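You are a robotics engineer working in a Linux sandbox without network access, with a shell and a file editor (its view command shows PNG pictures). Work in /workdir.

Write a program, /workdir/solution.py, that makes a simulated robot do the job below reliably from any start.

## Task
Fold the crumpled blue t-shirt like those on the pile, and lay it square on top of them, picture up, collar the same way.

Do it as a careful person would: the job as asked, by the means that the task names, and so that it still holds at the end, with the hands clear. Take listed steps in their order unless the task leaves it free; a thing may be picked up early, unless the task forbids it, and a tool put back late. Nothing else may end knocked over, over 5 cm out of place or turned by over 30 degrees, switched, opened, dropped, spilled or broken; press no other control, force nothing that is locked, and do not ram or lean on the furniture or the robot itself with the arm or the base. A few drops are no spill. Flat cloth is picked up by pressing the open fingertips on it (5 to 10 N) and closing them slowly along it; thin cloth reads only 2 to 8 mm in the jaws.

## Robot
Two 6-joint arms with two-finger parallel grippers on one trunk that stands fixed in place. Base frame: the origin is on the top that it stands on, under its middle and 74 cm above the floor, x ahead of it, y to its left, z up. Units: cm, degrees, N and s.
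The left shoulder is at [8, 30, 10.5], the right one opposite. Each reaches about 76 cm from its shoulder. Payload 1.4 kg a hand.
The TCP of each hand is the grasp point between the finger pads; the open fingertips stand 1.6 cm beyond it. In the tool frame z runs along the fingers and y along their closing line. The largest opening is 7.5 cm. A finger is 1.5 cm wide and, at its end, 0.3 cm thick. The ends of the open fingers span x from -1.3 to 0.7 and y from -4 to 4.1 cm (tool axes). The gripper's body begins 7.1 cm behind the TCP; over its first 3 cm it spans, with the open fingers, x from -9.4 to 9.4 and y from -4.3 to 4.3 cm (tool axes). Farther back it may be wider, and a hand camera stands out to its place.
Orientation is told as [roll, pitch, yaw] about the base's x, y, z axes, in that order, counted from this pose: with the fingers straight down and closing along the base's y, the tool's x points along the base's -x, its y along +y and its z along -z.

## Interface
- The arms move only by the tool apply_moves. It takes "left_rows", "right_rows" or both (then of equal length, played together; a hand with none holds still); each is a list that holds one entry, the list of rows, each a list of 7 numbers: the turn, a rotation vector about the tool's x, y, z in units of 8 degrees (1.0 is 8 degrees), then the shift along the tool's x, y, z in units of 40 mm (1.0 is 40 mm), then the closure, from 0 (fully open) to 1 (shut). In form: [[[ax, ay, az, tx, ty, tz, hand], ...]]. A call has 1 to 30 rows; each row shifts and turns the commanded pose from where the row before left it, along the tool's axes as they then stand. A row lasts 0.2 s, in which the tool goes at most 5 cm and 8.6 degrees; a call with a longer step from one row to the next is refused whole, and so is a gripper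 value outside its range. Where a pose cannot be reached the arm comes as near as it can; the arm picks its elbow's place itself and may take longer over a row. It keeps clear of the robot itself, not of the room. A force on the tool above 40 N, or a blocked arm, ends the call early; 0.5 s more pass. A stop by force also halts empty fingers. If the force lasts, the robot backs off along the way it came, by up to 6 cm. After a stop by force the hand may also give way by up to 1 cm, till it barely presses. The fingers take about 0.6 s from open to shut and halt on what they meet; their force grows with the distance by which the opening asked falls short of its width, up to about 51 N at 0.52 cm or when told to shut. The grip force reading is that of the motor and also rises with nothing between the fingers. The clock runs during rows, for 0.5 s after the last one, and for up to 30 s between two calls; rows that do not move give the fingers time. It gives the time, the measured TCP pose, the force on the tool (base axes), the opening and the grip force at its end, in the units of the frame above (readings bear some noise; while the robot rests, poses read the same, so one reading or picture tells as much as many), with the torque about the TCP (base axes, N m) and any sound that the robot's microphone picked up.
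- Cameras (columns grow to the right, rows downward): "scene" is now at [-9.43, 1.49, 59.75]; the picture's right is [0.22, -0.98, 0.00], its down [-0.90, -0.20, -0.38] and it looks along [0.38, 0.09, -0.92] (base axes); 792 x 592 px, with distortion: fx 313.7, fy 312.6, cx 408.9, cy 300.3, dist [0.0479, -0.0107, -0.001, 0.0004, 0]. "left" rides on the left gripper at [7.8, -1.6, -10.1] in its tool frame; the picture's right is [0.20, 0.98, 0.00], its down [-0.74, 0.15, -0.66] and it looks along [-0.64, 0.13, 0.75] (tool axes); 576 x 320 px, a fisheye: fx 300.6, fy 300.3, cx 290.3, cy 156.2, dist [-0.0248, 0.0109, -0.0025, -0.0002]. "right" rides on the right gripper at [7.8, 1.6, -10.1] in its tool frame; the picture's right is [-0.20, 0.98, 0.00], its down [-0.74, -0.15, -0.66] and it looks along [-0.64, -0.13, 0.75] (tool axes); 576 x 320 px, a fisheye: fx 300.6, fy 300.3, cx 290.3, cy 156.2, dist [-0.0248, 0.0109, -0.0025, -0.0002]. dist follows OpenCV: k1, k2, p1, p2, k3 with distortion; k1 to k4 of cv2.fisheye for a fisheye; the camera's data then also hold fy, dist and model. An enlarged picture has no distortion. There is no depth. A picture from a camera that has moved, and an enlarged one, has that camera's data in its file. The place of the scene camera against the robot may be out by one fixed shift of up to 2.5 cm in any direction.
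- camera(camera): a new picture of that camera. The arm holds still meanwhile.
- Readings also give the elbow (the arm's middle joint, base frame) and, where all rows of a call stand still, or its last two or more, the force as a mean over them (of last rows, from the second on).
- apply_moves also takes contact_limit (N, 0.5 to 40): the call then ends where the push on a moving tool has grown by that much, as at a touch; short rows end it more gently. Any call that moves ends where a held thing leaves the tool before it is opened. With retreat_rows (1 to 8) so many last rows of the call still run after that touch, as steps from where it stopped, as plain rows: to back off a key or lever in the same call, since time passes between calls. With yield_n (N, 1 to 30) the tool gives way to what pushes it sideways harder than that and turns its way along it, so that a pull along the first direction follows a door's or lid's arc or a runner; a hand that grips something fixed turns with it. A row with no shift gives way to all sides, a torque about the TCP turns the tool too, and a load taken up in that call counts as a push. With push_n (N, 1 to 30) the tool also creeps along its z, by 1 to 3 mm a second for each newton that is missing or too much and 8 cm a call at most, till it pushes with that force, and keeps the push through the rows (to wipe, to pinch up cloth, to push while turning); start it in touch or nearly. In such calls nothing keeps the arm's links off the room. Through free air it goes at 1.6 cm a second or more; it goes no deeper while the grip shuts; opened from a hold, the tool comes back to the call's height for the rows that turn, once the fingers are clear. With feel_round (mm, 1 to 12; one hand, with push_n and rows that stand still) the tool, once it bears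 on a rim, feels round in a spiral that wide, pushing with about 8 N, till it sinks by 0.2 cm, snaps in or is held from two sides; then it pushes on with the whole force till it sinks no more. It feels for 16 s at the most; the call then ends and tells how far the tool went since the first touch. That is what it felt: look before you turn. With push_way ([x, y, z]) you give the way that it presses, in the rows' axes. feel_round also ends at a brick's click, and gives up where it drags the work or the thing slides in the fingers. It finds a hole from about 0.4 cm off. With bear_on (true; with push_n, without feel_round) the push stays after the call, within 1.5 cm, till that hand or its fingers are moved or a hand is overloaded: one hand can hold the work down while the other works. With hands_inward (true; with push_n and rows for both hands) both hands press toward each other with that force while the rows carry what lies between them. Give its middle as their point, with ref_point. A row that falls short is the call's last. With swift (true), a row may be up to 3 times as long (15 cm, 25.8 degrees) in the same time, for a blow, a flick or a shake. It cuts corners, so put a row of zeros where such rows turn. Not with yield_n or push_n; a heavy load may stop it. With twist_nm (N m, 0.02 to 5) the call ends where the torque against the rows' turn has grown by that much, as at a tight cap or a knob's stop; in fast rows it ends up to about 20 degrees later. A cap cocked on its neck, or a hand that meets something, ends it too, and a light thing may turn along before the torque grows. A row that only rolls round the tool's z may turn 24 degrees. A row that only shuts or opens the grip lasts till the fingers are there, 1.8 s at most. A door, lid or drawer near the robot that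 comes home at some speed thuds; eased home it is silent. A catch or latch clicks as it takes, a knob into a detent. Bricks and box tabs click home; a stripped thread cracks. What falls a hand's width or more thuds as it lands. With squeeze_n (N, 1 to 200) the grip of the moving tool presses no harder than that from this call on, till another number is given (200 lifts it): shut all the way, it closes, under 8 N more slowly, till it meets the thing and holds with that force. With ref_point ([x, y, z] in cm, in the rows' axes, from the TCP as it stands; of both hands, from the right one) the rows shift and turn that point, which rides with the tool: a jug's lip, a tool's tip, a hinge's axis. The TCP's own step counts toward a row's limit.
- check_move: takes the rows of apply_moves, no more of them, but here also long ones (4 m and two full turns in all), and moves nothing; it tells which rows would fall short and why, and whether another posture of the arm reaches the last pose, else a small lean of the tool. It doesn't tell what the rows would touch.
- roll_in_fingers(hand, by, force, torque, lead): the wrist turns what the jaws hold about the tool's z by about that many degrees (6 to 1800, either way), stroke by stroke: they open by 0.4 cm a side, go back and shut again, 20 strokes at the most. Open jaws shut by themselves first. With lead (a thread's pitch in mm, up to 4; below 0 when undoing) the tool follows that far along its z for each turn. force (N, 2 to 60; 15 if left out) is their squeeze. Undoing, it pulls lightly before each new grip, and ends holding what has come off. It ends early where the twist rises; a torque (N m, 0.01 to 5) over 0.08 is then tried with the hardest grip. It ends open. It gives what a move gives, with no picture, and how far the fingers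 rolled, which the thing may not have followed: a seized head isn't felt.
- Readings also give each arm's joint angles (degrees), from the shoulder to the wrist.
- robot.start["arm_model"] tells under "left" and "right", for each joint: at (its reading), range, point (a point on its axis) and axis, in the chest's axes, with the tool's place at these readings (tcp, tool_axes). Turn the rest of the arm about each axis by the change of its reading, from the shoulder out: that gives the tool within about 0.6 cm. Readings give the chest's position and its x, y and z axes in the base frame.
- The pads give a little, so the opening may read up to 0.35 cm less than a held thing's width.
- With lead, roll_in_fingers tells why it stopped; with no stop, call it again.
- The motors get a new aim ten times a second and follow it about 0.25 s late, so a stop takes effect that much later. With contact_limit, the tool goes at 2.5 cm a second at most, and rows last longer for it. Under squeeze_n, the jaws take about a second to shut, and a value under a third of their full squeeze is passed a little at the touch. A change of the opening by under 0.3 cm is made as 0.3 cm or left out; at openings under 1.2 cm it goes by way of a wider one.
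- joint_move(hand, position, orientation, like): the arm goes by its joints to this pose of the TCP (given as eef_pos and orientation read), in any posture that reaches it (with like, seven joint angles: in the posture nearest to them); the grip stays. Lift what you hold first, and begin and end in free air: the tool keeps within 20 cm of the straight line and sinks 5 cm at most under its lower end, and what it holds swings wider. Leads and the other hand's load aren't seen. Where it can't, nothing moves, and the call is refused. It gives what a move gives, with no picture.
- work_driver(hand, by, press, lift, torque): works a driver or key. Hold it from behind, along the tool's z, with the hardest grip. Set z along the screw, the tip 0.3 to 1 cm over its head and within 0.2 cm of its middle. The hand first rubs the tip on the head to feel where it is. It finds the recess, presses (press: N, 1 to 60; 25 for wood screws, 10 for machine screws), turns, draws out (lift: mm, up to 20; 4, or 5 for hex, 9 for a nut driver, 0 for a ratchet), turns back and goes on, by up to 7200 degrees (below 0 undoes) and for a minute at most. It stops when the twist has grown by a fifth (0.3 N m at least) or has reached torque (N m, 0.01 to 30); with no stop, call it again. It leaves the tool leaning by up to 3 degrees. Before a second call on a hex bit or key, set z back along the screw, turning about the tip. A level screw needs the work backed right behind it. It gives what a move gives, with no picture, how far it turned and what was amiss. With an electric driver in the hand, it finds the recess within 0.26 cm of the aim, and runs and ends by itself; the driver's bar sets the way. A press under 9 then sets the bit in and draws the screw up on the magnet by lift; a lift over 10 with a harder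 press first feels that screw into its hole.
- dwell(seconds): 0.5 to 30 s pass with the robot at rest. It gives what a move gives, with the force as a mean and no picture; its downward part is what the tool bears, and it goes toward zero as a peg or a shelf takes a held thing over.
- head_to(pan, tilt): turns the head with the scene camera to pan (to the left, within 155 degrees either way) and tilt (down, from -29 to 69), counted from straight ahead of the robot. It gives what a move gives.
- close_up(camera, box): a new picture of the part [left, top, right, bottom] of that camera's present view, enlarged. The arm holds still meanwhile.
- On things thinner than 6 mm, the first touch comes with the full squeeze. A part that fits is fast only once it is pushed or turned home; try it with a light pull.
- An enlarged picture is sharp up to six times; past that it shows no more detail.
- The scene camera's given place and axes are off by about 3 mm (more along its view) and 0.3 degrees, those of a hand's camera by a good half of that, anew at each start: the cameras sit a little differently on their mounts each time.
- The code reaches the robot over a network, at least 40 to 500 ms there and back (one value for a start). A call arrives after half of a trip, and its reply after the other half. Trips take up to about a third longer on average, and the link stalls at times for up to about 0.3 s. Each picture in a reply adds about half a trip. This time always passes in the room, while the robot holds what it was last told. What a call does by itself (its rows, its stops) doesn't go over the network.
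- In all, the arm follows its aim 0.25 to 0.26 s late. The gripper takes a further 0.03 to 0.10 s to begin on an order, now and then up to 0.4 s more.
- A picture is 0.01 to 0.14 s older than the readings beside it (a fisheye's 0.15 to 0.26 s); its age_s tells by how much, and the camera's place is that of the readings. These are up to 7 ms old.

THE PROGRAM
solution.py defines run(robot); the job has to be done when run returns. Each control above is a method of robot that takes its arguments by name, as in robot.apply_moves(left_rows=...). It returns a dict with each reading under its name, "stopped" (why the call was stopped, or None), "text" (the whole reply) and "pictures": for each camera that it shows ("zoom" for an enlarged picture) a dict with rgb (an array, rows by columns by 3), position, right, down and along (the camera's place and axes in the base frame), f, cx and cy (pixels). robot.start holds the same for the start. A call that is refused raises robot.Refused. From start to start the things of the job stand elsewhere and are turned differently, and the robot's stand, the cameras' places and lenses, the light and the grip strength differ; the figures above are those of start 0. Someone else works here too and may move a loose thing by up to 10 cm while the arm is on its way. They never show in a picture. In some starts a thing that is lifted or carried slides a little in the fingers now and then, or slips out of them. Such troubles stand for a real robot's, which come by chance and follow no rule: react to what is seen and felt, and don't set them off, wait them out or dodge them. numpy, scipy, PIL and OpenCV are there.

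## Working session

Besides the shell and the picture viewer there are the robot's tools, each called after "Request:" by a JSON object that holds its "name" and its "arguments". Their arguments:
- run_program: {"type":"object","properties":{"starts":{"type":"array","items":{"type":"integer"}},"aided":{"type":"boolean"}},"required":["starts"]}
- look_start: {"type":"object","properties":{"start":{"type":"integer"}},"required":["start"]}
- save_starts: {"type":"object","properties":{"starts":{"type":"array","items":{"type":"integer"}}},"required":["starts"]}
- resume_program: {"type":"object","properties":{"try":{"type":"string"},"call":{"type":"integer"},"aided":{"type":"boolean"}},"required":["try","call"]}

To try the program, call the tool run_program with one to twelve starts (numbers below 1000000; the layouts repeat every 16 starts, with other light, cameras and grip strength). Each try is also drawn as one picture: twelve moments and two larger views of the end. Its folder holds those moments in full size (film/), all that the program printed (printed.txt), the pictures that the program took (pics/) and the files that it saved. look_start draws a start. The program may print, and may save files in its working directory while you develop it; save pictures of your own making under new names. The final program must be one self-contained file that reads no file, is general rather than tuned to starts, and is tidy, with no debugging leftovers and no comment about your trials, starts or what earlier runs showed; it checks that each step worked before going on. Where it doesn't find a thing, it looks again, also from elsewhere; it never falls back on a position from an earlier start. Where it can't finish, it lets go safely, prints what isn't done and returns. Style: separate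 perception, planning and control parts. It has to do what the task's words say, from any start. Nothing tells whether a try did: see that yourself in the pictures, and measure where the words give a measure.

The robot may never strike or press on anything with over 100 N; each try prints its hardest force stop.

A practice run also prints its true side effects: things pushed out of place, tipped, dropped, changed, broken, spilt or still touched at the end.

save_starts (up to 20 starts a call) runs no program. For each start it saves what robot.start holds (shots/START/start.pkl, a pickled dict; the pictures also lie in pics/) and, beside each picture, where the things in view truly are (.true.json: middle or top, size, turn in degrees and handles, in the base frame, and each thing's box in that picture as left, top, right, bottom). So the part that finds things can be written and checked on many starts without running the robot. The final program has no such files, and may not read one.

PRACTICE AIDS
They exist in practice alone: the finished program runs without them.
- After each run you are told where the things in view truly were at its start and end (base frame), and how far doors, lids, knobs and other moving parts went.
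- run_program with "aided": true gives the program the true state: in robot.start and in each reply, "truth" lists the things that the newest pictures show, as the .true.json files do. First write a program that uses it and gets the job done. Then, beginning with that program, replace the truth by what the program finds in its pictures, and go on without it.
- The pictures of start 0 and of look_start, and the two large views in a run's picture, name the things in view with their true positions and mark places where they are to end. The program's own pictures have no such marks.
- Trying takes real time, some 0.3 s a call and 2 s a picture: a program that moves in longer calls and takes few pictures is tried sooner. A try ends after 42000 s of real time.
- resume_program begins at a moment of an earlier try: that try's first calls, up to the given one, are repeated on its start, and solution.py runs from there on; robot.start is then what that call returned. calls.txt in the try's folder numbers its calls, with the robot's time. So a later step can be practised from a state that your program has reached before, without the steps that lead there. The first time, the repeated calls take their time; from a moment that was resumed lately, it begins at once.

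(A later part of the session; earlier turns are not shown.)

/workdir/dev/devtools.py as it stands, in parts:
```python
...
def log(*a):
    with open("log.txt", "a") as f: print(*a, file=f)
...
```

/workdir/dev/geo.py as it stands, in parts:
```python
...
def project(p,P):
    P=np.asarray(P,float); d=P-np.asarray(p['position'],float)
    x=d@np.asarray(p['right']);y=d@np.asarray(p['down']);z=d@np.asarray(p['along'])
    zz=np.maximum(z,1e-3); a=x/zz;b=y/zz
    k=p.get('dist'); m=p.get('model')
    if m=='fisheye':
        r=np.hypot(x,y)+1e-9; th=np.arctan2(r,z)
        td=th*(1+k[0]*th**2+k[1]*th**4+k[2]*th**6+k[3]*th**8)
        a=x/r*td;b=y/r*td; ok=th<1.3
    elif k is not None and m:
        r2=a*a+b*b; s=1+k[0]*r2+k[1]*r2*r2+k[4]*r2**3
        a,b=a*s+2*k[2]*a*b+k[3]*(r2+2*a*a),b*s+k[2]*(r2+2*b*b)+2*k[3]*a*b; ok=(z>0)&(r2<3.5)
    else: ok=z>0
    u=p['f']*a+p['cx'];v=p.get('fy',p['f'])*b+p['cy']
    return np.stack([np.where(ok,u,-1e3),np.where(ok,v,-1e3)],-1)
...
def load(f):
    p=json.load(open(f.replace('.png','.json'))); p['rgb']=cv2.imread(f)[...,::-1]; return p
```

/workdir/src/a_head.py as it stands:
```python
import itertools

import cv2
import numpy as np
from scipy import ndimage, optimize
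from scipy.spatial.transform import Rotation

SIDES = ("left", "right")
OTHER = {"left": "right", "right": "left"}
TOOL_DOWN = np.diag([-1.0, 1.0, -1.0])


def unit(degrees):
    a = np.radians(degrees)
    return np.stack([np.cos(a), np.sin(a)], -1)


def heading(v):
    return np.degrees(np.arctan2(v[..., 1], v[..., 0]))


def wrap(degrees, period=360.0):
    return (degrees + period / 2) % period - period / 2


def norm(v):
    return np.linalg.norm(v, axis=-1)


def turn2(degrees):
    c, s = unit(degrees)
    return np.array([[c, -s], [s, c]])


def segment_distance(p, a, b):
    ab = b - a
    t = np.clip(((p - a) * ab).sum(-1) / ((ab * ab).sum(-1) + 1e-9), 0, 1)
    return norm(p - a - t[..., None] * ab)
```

View /workdir/pics/t.png

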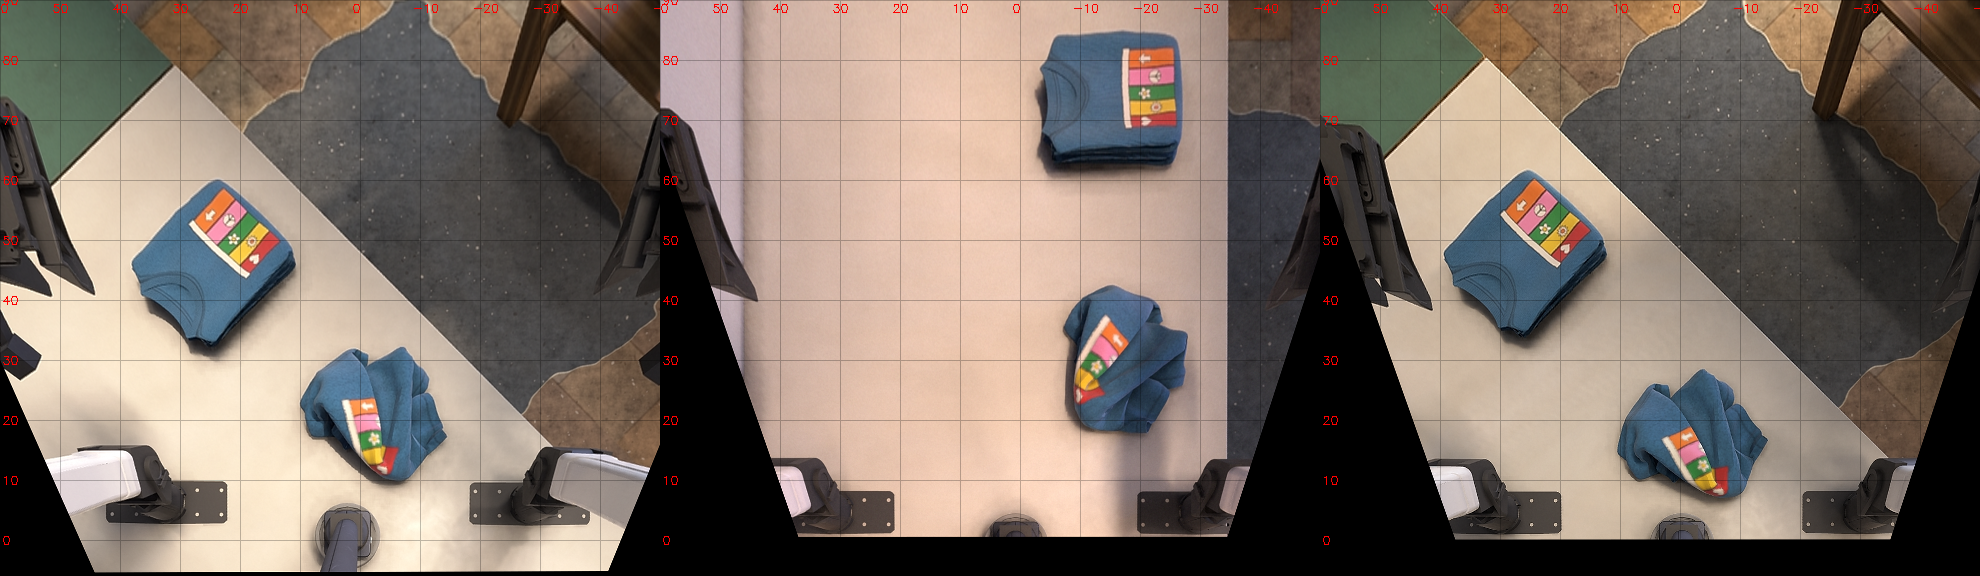

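```bash
cd /workdir; sed -i 's/from scipy import ndimage, optimize/from scipy import ndimage, optimize, spatial/' src/a_head.py; cat > src/b_view.py <<'E'
# ======================================================================
# Perception: pictures, table and pile
# ======================================================================

PRINT_SIZE = np.array([12.7, 8.0])
PRINT_HUES = (356.0, 50.0, 150.0, 305.0, 20.0)
FOLDED_HEIGHT = 2.1


def project(picture, points):
    offset = points - picture["position"]
    depth = np.maximum(offset @ picture["along"], 1e-3)
    return np.stack([picture["cx"] + picture["f"] * (offset @ picture["right"]) / depth,
                     picture["cy"] + picture["f"] * (offset @ picture["down"]) / depth], -1)


def raised(xy, z):
    return np.concatenate([xy, np.full(np.shape(xy)[:-1] + (1,), z)], -1)


def sample(image, index):
    return ndimage.map_coordinates(image, np.moveaxis(index, -1, 0), order=1, mode="nearest")


def disc(radius):
    return cv2.getStructuringElement(cv2.MORPH_ELLIPSE, (2 * max(1, round(radius)) + 1,) * 2)


def morph(mask, operation, radius):
    return cv2.morphologyEx(mask.astype(np.uint8), operation, disc(radius)) > 0


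def blobs(mask, least):
    """The connected parts of a mask that have so many pixels, the largest first."""
    labels, _ = ndimage.label(mask)
    sizes = np.bincount(labels.ravel())
    return [labels == k for k in np.argsort(-sizes) if k and sizes[k] >= least]


def camera_shift(picture):
    """The error of the camera's given place, from the inner ends of the arms' foot plates."""
    grey = cv2.GaussianBlur(np.log(picture["rgb"].mean(2).astype(np.float32) + 20), (0, 0), 1.2)
    along, across = np.linspace(20.8, 24.5, 6), np.linspace(3.5, 8.5, 12)
    edge = [(2.5, y, 0.0, -1, 0) for y in along] + [(9.5, y, 0.4, 1, 0) for y in along] + [(x, 20.0, 0.0, 0, -1) for x in across]
    edge = np.vstack([edge, np.array(edge) * [1, -1, 1, 1, -1]])
    points, normals = edge[:, :3], raised(edge[:, 3:], 0.0)

    def contrast(shift, reach):
        outer, inner = (sample(grey, project(picture, points + k * reach * normals - shift[..., None, :])[..., ::-1]) for k in (1, -1))
        return np.minimum(outer - inner, 1.0).mean(-1)

    best = np.zeros(3)
    for span, reach in ((3.6, 0.35), (0.6, 0.1)):
        steps = np.linspace(-span, span, 25)
        shifts = best + np.stack(np.meshgrid(steps, steps, steps), -1).reshape(-1, 3)
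        best = shifts[contrast(shifts, reach).argmax()]
    return best if contrast(best, 0.3) > 0.4 else None


class TopView:
    """A picture as if taken from straight above the level z. The first index runs along x, the second along y."""

    def __init__(self, picture, low, high, scale, white=None, z=0.0):
        self.low, self.scale, self.z, self.eye = np.array(low, float), scale, z, picture["position"]
        shape = (np.subtract(high, low) * scale).astype(int)
        self.xy = self.low + np.moveaxis(np.indices(shape), 0, -1) / scale
        pixels = project(picture, raised(self.xy, z)).astype(np.float32)
        smooth = cv2.GaussianBlur(picture["rgb"].astype(np.float32), (0, 0), 0.7)
        rgb = cv2.remap(smooth, pixels[..., 0], pixels[..., 1], cv2.INTER_LINEAR)
        self.white = self.table_colour(rgb) if white is None else white
        self.colour = (rgb / self.white).astype(np.float32)
        red, green, blue = np.moveaxis(cv2.GaussianBlur(self.colour, (0, 0), 0.08 * scale), -1, 0)
        self.blue = (blue > 1.7 * red + 0.01) & (green > 1.25 * red) & (blue > 1.12 * green)
        self.hue, self.saturation, self.value = np.moveaxis(cv2.cvtColor(self.colour, cv2.COLOR_RGB2HSV), -1, 0)

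    def table_colour(self, rgb):
        near = rgb[(np.abs(self.xy[..., 0] - 18) < 12) & (np.abs(self.xy[..., 1]) < 18)]
        return np.median(near[near.sum(1) >= np.percentile(near.sum(1), 70)], 0)

    def at(self, image, xy):
        return sample(image.astype(np.float32), (xy - self.low) * self.scale)

    def on_level(self, xy, z):
        """Where the things that show at xy stand, if they are at the height z."""
        return self.eye[:2] + (xy - self.eye[:2]) * (self.eye[2] - z) / (self.eye[2] - self.z)

    def cloth(self):
        """Blue cloth together with the print that lies on it."""
        blue = morph(self.blue, cv2.MORPH_OPEN, 0.2 * self.scale)
        dyed = (self.saturation > 0.45) & (self.value > 0.3) & morph(blue, cv2.MORPH_CLOSE, 5 * self.scale)
        return ndimage.binary_fill_holes(morph(blue | morph(dyed, cv2.MORPH_OPEN, 0.3 * self.scale), cv2.MORPH_CLOSE, 0.2 * self.scale))

    def bare_table(self):
        grey = (self.saturation < 0.2) & (self.value > 0.55) & (self.xy[..., 0] > 15) & (np.abs(self.xy[..., 1]) < 36)
        near = norm(self.xy - [15, 0]) < 20
        parts = blobs(morph(grey, cv2.MORPH_OPEN, self.scale), 10 * self.scale ** 2)
        return np.any([np.zeros_like(near)] + [part for part in parts if (part & near).any()], 0)


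class Print:
    """What shows of the picture on a shirt: five stripes, red at the left as the collar points up."""

    def __init__(self, view, cloth):
        stripes = [cloth & ~view.blue & (view.saturation > 0.25) & (view.value > 0.25) & (np.abs(wrap(view.hue - hue)) < reach)
                   for hue, reach in zip(PRINT_HUES, (10, 14, 30, 25, 10))]
        stripes = [morph(stripe, cv2.MORPH_OPEN, 0.25 * view.scale) for stripe in stripes]
        self.stripes = {k: view.xy[s].mean(0) for k, s in enumerate(stripes) if s.sum() > 1.5 * view.scale ** 2}
        self.up = self.centre = None
        self.whole = False
        if len(self.stripes) < 2:
            return
        self.up = float(heading(np.polyfit(list(self.stripes), np.array(list(self.stripes.values())), 1)[0])) + 90
        patch = blobs(morph(cloth & ~view.blue, cv2.MORPH_OPEN, 0.4 * view.scale), 0)
        if not patch:
            return
        points = view.xy[max(patch, key=lambda part: (part & np.any(stripes, 0)).sum())]
        self.centre, self.area = points.mean(0), len(points) / view.scale ** 2
        self.size = np.ptp(np.percentile(points @ turn2(self.up - 90), [1, 99], axis=0), axis=0) / 0.98
        self.whole = len(self.stripes) == 5 and self.area > 0.8 * PRINT_SIZE.prod()


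class Pile:
    """The stack of folded shirts: its top's middle, size, height and the heading of its collar."""

    def __init__(self, view, cloth, picture):
        self.up = picture.up
        rise = (view.eye[2] - view.z) * (1 - PRINT_SIZE[0] / picture.size[0]) + view.z
        self.height = FOLDED_HEIGHT * max(1, round(rise / FOLDED_HEIGHT))
        self.axes = turn2(self.up - 90)
        self.print_centre = view.on_level(picture.centre, self.height)
        foot, top = (view.on_level(view.xy[cloth], z) @ self.axes for z in (0.5, self.height - 0.7))
        low = np.maximum(*(np.percentile(p, 0.3, axis=0) for p in (foot, top)))
        high = np.minimum(*(np.percentile(p, 99.7, axis=0) for p in (foot, top)))
        self.centre, self.size = self.axes @ (low + high) / 2, high - low
        self.outline = cv2.convexHull(view.on_level(view.xy[cloth], 0.0).astype(np.float32))[:, 0]

    def distance(self, xy):
        """How far outside of the pile's foot these places are."""
        beyond = np.abs((xy - self.centre) @ self.axes) - self.size / 2
        return norm(np.maximum(beyond, 0)) + np.minimum(beyond.max(-1), 0)


def find_pile(view):
    """The one patch of cloth that is about rectangular and shows its whole print."""
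    for cloth in blobs(view.cloth(), 250 * view.scale ** 2):
        picture = Print(view, cloth)
        if picture.whole:
            pile = Pile(view, cloth, picture)
            if pile.size.max() < 28:
                return pile
    return None
E
cat > /tmp/p.py <<'E'
import sys,glob,os,json,time; sys.path.insert(0,'/workdir/dev')
from geo import load
exec(''.join(open('/workdir/src/'+f).read() for f in ('a_head.py','b_view.py')))
np.set_printoptions(precision=2,suppress=True,linewidth=200)
def ld(f):
    p=load(f); return {k:(np.array(v) if isinstance(v,list) else v) for k,v in p.items()}
ims=[];S={}
for d in sorted(glob.glob('/workdir/runs/025_*')):
    n=int(d.split('start')[1]); t0=time.time()
    p=ld(d+'/pics/005_zoom.png'); s=camera_shift(p); p['position']=p['position']+s; S[n]=s.tolist()
    v=TopView(p,(0,-44),(90,52),5); pile=find_pile(v)
    T=json.load(open(f'/workdir/shots/{n}/pics/000_scene.true.json'))['things']; T=[x for x in T if x['name'].startswith('folded')][0]
    c=[b for b in blobs(v.cloth(),250*25)]; prs=[Print(v,b) for b in c]
    print(n,s,'white',v.white,end=' ')
    if pile: print('err',(pile.centre-T['centre'][:2])@pile.axes,round(pile.up-90-T['yaw'],1),pile.size,pile.height,(pile.print_centre-T['centre'][:2])@pile.axes,[(q.size,round(q.area),len(q.stripes)) for q in prs if q.centre is not None],round(time.time()-t0,1))
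    else: print([(q.stripes.keys()) for q in prs])
    im=np.clip(v.colour[...,::-1]*220,0,255).astype(np.uint8)
    for m,col in ((v.cloth(),(0,255,255)),(v.bare_table(),(0,0,255))): im[m&~morph(m,cv2.MORPH_ERODE,1)]=col
    ims.append(im[::-1,::-1])
json.dump(S,open('/workdir/dev/shifts.json','w'))
cv2.imwrite('/workdir/pics/t.png',cv2.resize(np.vstack([np.hstack(ims[i:i+4]) for i in range(0,12,4)]),None,fx=.75,fy=.75,interpolation=cv2.INTER_AREA))
E
python3 /tmp/p.py
```

```text
0 [-0.05 -2.   -0.6 ] white [250.86 232.94 206.75] [dict_keys([]), dict_keys([0, 1, 4])]
1 [-1.7  -0.35 -0.6 ] white [253.46 232.12 201.11] [dict_keys([]), dict_keys([0, 1, 2])]
10 [-0.3  -1.35 -0.4 ] white [233.17 200.18 168.87] [dict_keys([]), dict_keys([0, 1, 2, 4])]
12 [-2.    0.6  -0.45] white [221.5  191.34 162.35] [dict_keys([0, 1, 2]), dict_keys([0, 1, 2])]
13 [ 1.5  -0.75 -0.7 ] white [249.7  213.02 189.58] [dict_keys([0, 1, 2, 4]), dict_keys([4])]
2 [-0.85 -0.1  -0.55] white [233.1  215.87 193.79] [dict_keys([0, 1, 2]), dict_keys([0, 4])]
3 [ 0.9   1.45 -0.45] white [218.96 187.09 158.52] [dict_keys([]), dict_keys([0, 4])]
4 [ 1.4   0.25 -0.2 ] white [206.46 187.51 166.75] [dict_keys([0, 1, 2, 4]), dict_keys([0, 4])]
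5 [ 1.25  0.5  -0.4 ] white [233.35 211.57 180.88] [dict_keys([0, 1, 2]), dict_keys([0])]
6 [-0.4 -1.2 -0.8] white [254.73 238.92 216.39] [dict_keys([])]
8 [ 1.75 -0.8  -1.  ] white [248.57 213.97 181.11] [dict_keys([0, 1, 2]), dict_keys([0, 1, 2])]
9 [-1.75  0.2  -0.75] white [254.34 242.03 218.89] [dict_keys([]), dict_keys([0, 1, 2])]
```

View /workdir/pics/t.png

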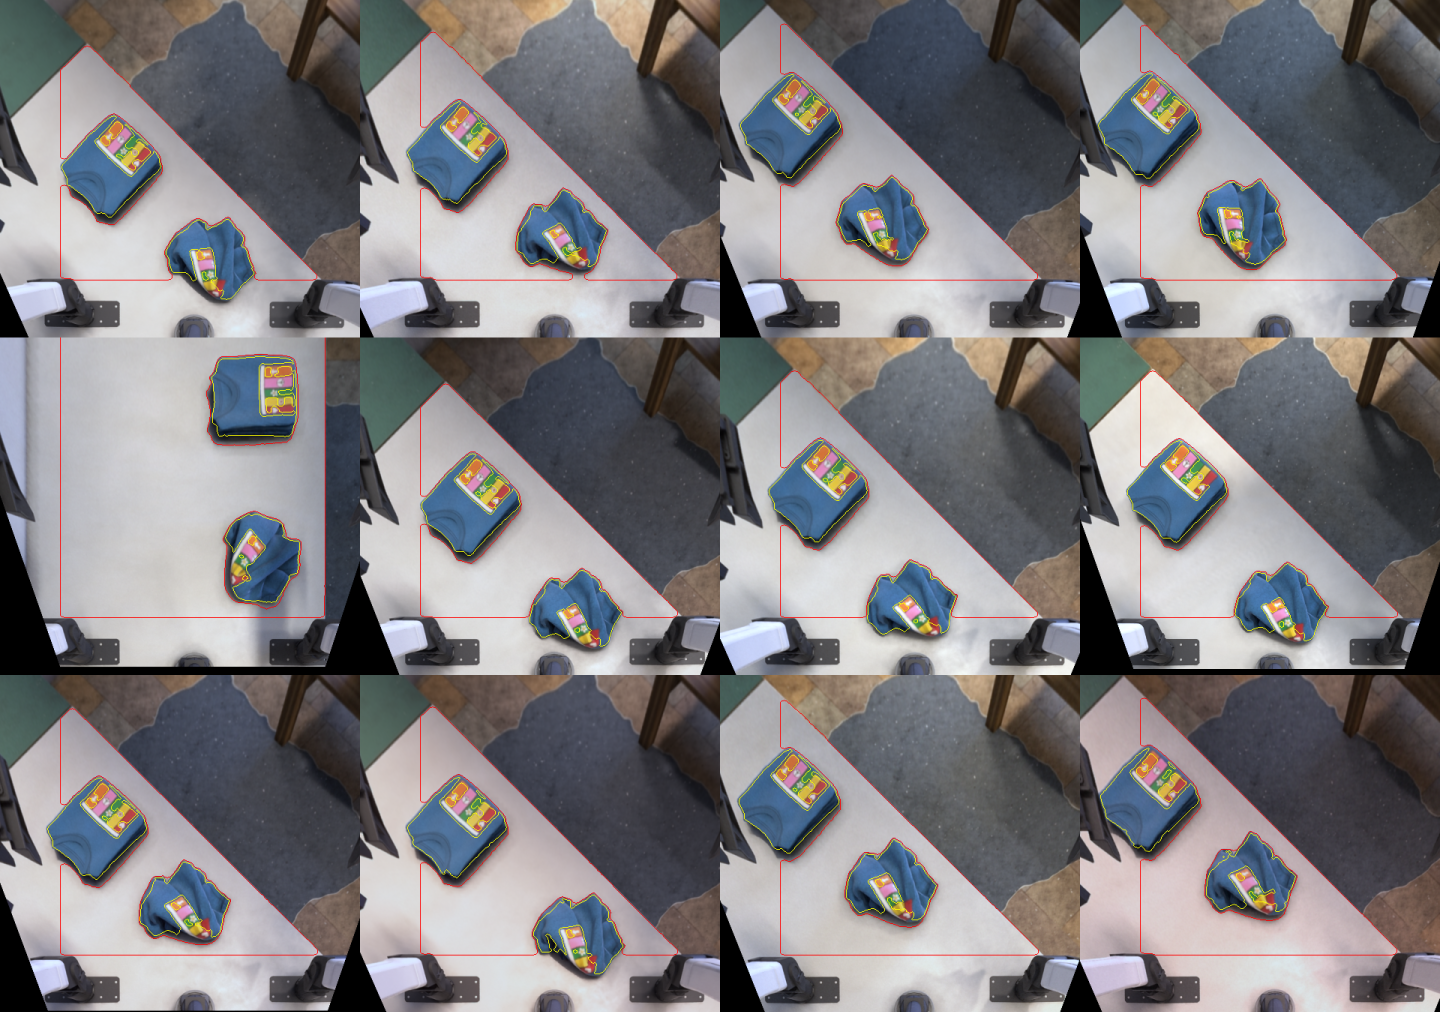

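```bash
cd /workdir; cat > dev/per.py <<'E'
import sys,glob,os,json,time,pickle,re; sys.path.insert(0,'/workdir/dev')
from geo import load
exec(''.join(open('/workdir/src/'+f).read() for f in ('a_head.py','b_view.py','c_shirt.py') if os.path.exists('/workdir/src/'+f)))
np.set_printoptions(precision=2,suppress=True,linewidth=200)
def ld(f):
    p=load(f); return {k:(np.array(v) if isinstance(v,list) else v) for k,v in p.items()}
def img(v,gain=220): return np.ascontiguousarray(np.clip(v.colour[...,::-1]*gain,0,255).astype(np.uint8))
def edge(im,m,col): im[m&~morph(m,cv2.MORPH_ERODE,1)]=col
def px(v,p): return tuple(int(round(q)) for q in ((np.asarray(p)[:2]-v.low)*v.scale)[::-1])
def sheet(ims,cols,f=1.0,names=None):
    ims=[np.ascontiguousarray(i[::-1,::-1]) for i in ims]
    if names:
        for i,n in zip(ims,names): cv2.putText(i,str(n),(3,int(14/f)),0,.45/f,(0,255,255),max(1,int(1/f+.3)))
    while len(ims)%cols: ims.append(0*ims[0])
    cv2.imwrite('/workdir/pics/t.png',cv2.resize(np.vstack([np.hstack(ims[i:i+cols]) for i in range(0,len(ims),cols)]),None,fx=f,fy=f,interpolation=cv2.INTER_AREA))
E
cat > /tmp/p2.py <<'E'
exec(open('/workdir/dev/per.py').read())
S=json.load(open('/workdir/dev/shifts.json'))
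for d in sorted(glob.glob('/workdir/runs/025_*')):
    n=int(d.split('start')[1])
    p=ld(d+'/pics/005_zoom.png'); p['position']=p['position']+S[str(n)]
    v=TopView(p,(0,-44),(90,52),5); c=cv2.GaussianBlur(v.colour,(0,0),.6)+1e-3
    m=morph(morph(v.blue,cv2.MORPH_OPEN,2),cv2.MORPH_ERODE,1); rug=(v.xy[...,0]-v.xy[...,1]>52)&(v.xy[...,1]>-25)&(v.xy[...,0]<80)&(n!=13)|(n==13)&(v.xy[...,1]<-36)&(v.xy[...,0]>45)
    q=lambda a,k:np.percentile(a,k)
    hs=v.hue[(~v.blue)&morph(m,cv2.MORPH_CLOSE,25)&(v.saturation>.3)&(v.value>.4)]
    hist=np.histogram(hs,36,(0,360))[0]
    print(n,'cloth b/r',q(c[m][:,2]/c[m][:,0],[2,50]),'g/r',q(c[m][:,1]/c[m][:,0],[2,50]),'rug b/r',q(c[rug][:,2]/c[rug][:,0],[99.5]),'g/r',q(c[rug][:,1]/c[rug][:,0],[99.5]),[(i*10+5,int(h)) for i,h in enumerate(hist) if h>110])
E
python3 /tmp/p2.py
```

```text
0 cloth b/r [1.92 2.18] g/r [1.41 1.56] rug b/r [1.27] g/r [1.09] [(15, 152), (25, 518), (45, 323), (135, 304), (215, 154), (325, 343), (355, 331)]
1 cloth b/r [1.88 2.12] g/r [1.37 1.52] rug b/r [1.17] g/r [1.05] [(25, 114), (215, 124)]
10 cloth b/r [1.88 2.17] g/r [1.39 1.54] rug b/r [1.5] g/r [1.18] [(15, 262), (25, 415), (45, 370), (135, 275), (215, 155), (325, 397), (355, 318)]
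12 cloth b/r [1.89 2.19] g/r [1.41 1.57] rug b/r [1.39] g/r [1.17] [(15, 179), (25, 533), (45, 318), (135, 318), (215, 147), (325, 375), (355, 300)]
13 cloth b/r [1.85 2.2 ] g/r [1.38 1.55] rug b/r [1.54] g/r [1.21] [(15, 285), (25, 404), (45, 266), (135, 236), (215, 113), (315, 139), (325, 368), (355, 229)]
2 cloth b/r [1.93 2.2 ] g/r [1.42 1.57] rug b/r [1.38] g/r [1.12] [(15, 141), (25, 529), (45, 326), (135, 286), (215, 136), (325, 399), (355, 313)]
3 cloth b/r [1.96 2.23] g/r [1.44 1.6 ] rug b/r [1.15] g/r [1.07] [(15, 185), (25, 467), (45, 296), (135, 239), (215, 128), (325, 338), (355, 277)]
4 cloth b/r [1.96 2.25] g/r [1.45 1.6 ] rug b/r [1.2] g/r [1.08] [(25, 182), (325, 141)]
5 cloth b/r [1.89 2.12] g/r [1.36 1.51] rug b/r [1.37] g/r [1.1] [(15, 218), (25, 428), (45, 318), (125, 122), (135, 221), (215, 138), (325, 348), (355, 341)]
6 cloth b/r [1.78 1.99] g/r [1.34 1.45] rug b/r [1.26] g/r [1.05] [(25, 148), (215, 211)]
8 cloth b/r [1.87 2.14] g/r [1.39 1.53] rug b/r [1.15] g/r [1.07] [(15, 194), (25, 479), (45, 345), (135, 286), (215, 162), (325, 359), (355, 315)]
9 cloth b/r [1.78 1.97] g/r [1.31 1.41] rug b/r [1.23] g/r [1.03] [(15, 112), (215, 359), (355, 119)]
```

```bash
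cd /workdir; python3 - <<'E'
s=open('src/b_view.py').read()
s=s.replace("PRINT_HUES = (356.0, 50.0, 150.0, 305.0, 20.0)","PRINT_HUES = ((355, 12), (47, 12), (135, 30), (322, 18), (21, 12))")
s=s.replace("""        self.blue = (blue > 1.7 * red + 0.01) & (green > 1.25 * red) & (blue > 1.12 * green)
""","""        self.blue = morph((blue > 1.58 * red + 0.005) & (green > 1.22 * red) & (blue > 1.12 * green), cv2.MORPH_OPEN, 0.2 * scale)
""")
s=s.replace("""        return np.median(near[near.sum(1) >= np.percentile(near.sum(1), 70)], 0)
""","""        return np.median(near[near.sum(1) >= 0.72 * np.percentile(near.sum(1), 95)], 0)
""")
a=s.index("        blue = morph(self.blue, cv2.MORPH_OPEN"); b=s.index("    def bare_table")
s=s[:a]+"""        dyed = (self.saturation > 0.3) & (self.value > 0.25) & morph(self.blue, cv2.MORPH_CLOSE, 6 * self.scale) & ~self.blue
        dyed = morph(dyed, cv2.MORPH_OPEN, 0.3 * self.scale)
        bar = morph(dyed, cv2.MORPH_DILATE, 2 * self.scale) & morph(self.blue | dyed, cv2.MORPH_CLOSE, 1.2 * self.scale)
        return ndimage.binary_fill_holes(self.blue | dyed | bar)

"""+s[b:]
s=s.replace("""                   for hue, reach in zip(PRINT_HUES, (10, 14, 30, 25, 10))]""","""                   for hue, reach in PRINT_HUES]""")
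s=s.replace("morph(stripe, cv2.MORPH_OPEN, 0.25 * view.scale) for stripe","morph(stripe, cv2.MORPH_OPEN, 0.2 * view.scale) for stripe")
open('src/b_view.py','w').write(s)
E
python3 /tmp/p.py
```

```text
0 [-0.05 -2.   -0.6 ] white [246.09 226.35 200.4 ] err [ 1.4  -1.13] 2.5 [18.77 21.76] 2.1 [ 1.19 -6.72] [(array([13.32,  9.11]), 120, 5), (array([13.26,  6.28]), 58, 5)] 0.3
1 [-1.7  -0.35 -0.6 ] white [248.98 225.8  195.5 ] err [ 0.46 -0.43] 2.9 [16.53 20.38] 4.2 [-0.6  -5.49] [(array([13.45,  9.18]), 122, 5), (array([13.49,  6.18]), 61, 5)] 0.3
10 [-0.3  -1.35 -0.4 ] white [221.38 188.06 158.44] err [ 1.5  -1.05] 3.3 [19.34 21.87] 2.1 [ 1.52 -6.63] [(array([13.28,  9.24]), 120, 5), (array([13.7 ,  6.42]), 66, 5)] 0.3
12 [-2.    0.6  -0.45] white [208.81 179.77 151.97] err [ 1.83 -0.81] 3.5 [19.48 22.07] 2.1 [ 1.86 -6.4 ] [(array([13.25,  9.14]), 119, 5), (array([13.62,  6.38]), 67, 5)] 0.3
13 [ 1.5  -0.75 -0.7 ] white [240.63 203.17 179.16] err [ 0.46 -0.31] 3.6 [16.97 20.81] 4.2 [-0.64 -5.5 ] [(array([13.47,  9.18]), 121, 5), (array([13.46,  6.47]), 55, 5)] 0.3
2 [-0.85 -0.1  -0.55] white [228.52 209.75 188.27] err [ 1.44 -0.91] 3.1 [18.69 21.85] 2.1 [ 1.25 -6.5 ] [(array([13.22,  9.2 ]), 120, 5), (array([12.58,  6.1 ]), 53, 5)] 0.3
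3 [ 0.9   1.45 -0.45] white [209.92 178.77 152.74] err [ 1.31 -1.07] 3.4 [18.77 21.84] 2.1 [ 1.09 -6.65] [(array([13.3,  9.2]), 120, 5), (array([12.59,  6.21]), 54, 5)] 0.3
4 [ 1.4   0.25 -0.2 ] white [196.54 177.08 158.  ] err [ 1.54 -0.87] 3.0 [18.88 21.7 ] 2.1 [ 1.38 -6.46] [(array([13.16,  9.1 ]), 119, 5), (array([13.03,  6.16]), 55, 5)] 0.3
5 [ 1.25  0.5  -0.4 ] white [228.32 203.71 174.92] err [ 1.51 -0.83] 3.2 [18.84 21.78] 2.1 [ 1.35 -6.43] [(array([13.25,  9.17]), 120, 5), (array([13.45,  6.15]), 60, 5)] 0.3
6 [-0.4 -1.2 -0.8] white [253.95 233.69 211.35] err [ 0.5 -0.4] 3.0 [16.51 20.35] 4.2 [-0.52 -5.49] [(array([13.52,  9.18]), 123, 5), (array([13.25,  6.27]), 56, 5)] 0.3
8 [ 1.75 -0.8  -1.  ] white [240.11 204.43 173.18] err [ 1.8  -0.76] 3.2 [19.27 21.91] 2.1 [ 1.82 -6.32] [(array([13.3 ,  9.24]), 121, 5), (array([13.97,  6.36]), 66, 5)] 0.3
9 [-1.75  0.2  -0.75] white [253.5  226.25 204.31] err [ 0.84 -0.33] 2.7 [16.67 20.48] 4.2 [-0.21 -5.43] [(array([13.61,  9.23]), 124, 5), (array([13.94,  6.47]), 67, 5)] 0.3
```

```bash
cd /workdir; python3 - <<'E'
s=open('src/b_view.py').read()
a=s.index("        self.centre, self.area = points.mean(0)"); b=s.index("class Pile")
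s=s[:a]+"""        self.centre, self.area = points.mean(0), len(points) / view.scale ** 2
        self.whole = len(self.stripes) == 5 and self.area > 0.8 * PRINT_SIZE.prod()
        if self.whole:
            self.up += min(np.arange(-10, 10, 0.25), key=lambda a: self.extent(points, self.up + a).prod())
        self.size = self.extent(points, self.up)

    @staticmethod
    def extent(points, up):
        return np.ptp(np.percentile(points @ turn2(up - 90), [2, 98], axis=0), axis=0) / 0.96


"""+s[b:]
s=s.replace("PRINT_SIZE = np.array([12.7, 8.0])","PRINT_SIZE = np.array([12.4, 8.3])")
open('src/b_view.py','w').write(s)
E
python3 /tmp/p.py | cut -c1-200; cat > /tmp/p3.py <<'E'
exec(open('/workdir/dev/per.py').read())
S=json.load(open('/workdir/dev/shifts.json'))
ims=[]
p=ld('/workdir/runs/016_start8/pics/067_zoom.png'); p['position']=p['position']+S['8']
v=TopView(p,(0,-44),(90,52),5); w=v.white
v=TopView(p,(5,-27),(45,30),12,w,z=0.5); c=blobs(v.cloth(),1000)[0]; q=Print(v,c); print(q.size,q.up,q.centre)
im=img(v); edge(im,c,(0,255,255))
for t in [[14.8,-21.2,0.2],[27.0,-18.0,0.1],[28.4,14.8,0.1],[26.6,9.7,0.8],[23.2,21.2,0.2]]: cv2.circle(im,px(v,t),4,(0,0,255),1)
ims.append(im)
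p=ld('/workdir/runs/025_start8/pics/005_zoom.png'); p['position']=p['position']+S['8']
v=TopView(p,(33,4),(73,61),12,w,z=4.0); im=img(v)
B=[(np.array([53.3,32.3])+turn2(46)@(np.array([a,b])*[9.45,11.45])) for a,b in((1,1),(1,-1),(-1,-1),(-1,1))]
cv2.polylines(im,[np.array([px(v,b) for b in B])],True,(0,0,255),1); ims.append(im)
sheet(ims,2)
E
python3 /tmp/p3.py
```

```text
0 [-0.05 -2.   -0.6 ] white [246.09 226.35 200.4 ] err [ 0.48 -0.46] -1.0 [16.14 20.59] 4.2 [-0.35 -5.71] [(array([13.26,  8.99]), 120, 5), (array([12.88,  6.01]), 58, 5)] 0.4
1 [-1.7  -0.35 -0.6 ] white [248.98 225.8  195.5 ] err [ 0.5  -0.42] 2.1 [16.39 20.39] 4.2 [-0.52 -5.5 ] [(array([13.43,  9.06]), 122, 5), (array([13.16,  5.94]), 61, 5)] 0.4
10 [-0.3  -1.35 -0.4 ] white [221.38 188.06 158.44] err [ 0.4  -0.44] -1.0 [16.21 20.56] 4.2 [-0.48 -5.56] [(array([13.26,  8.99]), 120, 5), (array([13.29,  6.2 ]), 66, 5)] 0.3
12 [-2.    0.6  -0.45] white [208.81 179.77 151.97] err [ 0.74 -0.08] -1.0 [16.34 20.72] 4.2 [-0.14 -5.21] [(array([13.26,  8.99]), 119, 5), (array([13.25,  6.15]), 67, 5)] 0.3
13 [ 1.5  -0.75 -0.7 ] white [240.63 203.17 179.16] err [ 0.6 -0.3] 1.1 [16.58 20.71] 4.2 [-0.4  -5.52] [(array([13.46,  9.  ]), 121, 5), (array([13.12,  6.19]), 55, 5)] 0.3
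2 [-0.85 -0.1  -0.55] white [228.52 209.75 188.27] err [ 0.53 -0.25] -0.1 [16.1 20.6] 4.2 [-0.29 -5.41] [(array([13.23,  9.04]), 120, 5), (array([12.26,  5.88]), 53, 5)] 0.3
3 [ 0.9   1.45 -0.45] white [209.92 178.77 152.74] err [ 0.36 -0.43] 0.4 [16.01 20.49] 4.2 [-0.55 -5.55] [(array([13.28,  9.06]), 120, 5), (array([12.25,  5.99]), 54, 5)] 0.4
4 [ 1.4   0.25 -0.2 ] white [196.54 177.08 158.  ] err [ 0.62 -0.18] -1.0 [16.17 20.58] 4.2 [-0.2  -5.43] [(array([13.11,  8.99]), 119, 5), (array([12.64,  5.94]), 55, 5)] 0.3
5 [ 1.25  0.5  -0.4 ] white [228.32 203.71 174.92] err [ 0.55 -0.16] -1.1 [16.04 20.59] 4.2 [-0.21 -5.38] [(array([13.26,  9.  ]), 120, 5), (array([13.08,  5.94]), 60, 5)] 0.3
6 [-0.4 -1.2 -0.8] white [253.95 233.69 211.35] err [ 0.79 -0.36] -1.0 [16.   20.41] 4.2 [-0.14 -5.51] [(array([13.41,  8.99]), 123, 5), (array([12.93,  5.96]), 56, 5)] 0.3
8 [ 1.75 -0.8  -1.  ] white [240.11 204.43 173.18] err [ 0.63 -0.14] -0.0 [16.19 20.63] 4.2 [-0.26 -5.26] [(array([13.29,  9.11]), 121, 5), (array([13.53,  6.11]), 66, 5)] 0.3
9 [-1.75  0.2  -0.75] white [253.5  226.25 204.31] err [ 0.93 -0.35] 1.2 [16.44 20.44] 4.2 [-0.06 -5.43] [(array([13.58,  9.11]), 124, 5), (array([13.51,  6.09]), 67, 5)] 0.3
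[12.87  8.53] 86.68053721560487 [23.34  6.13]
```

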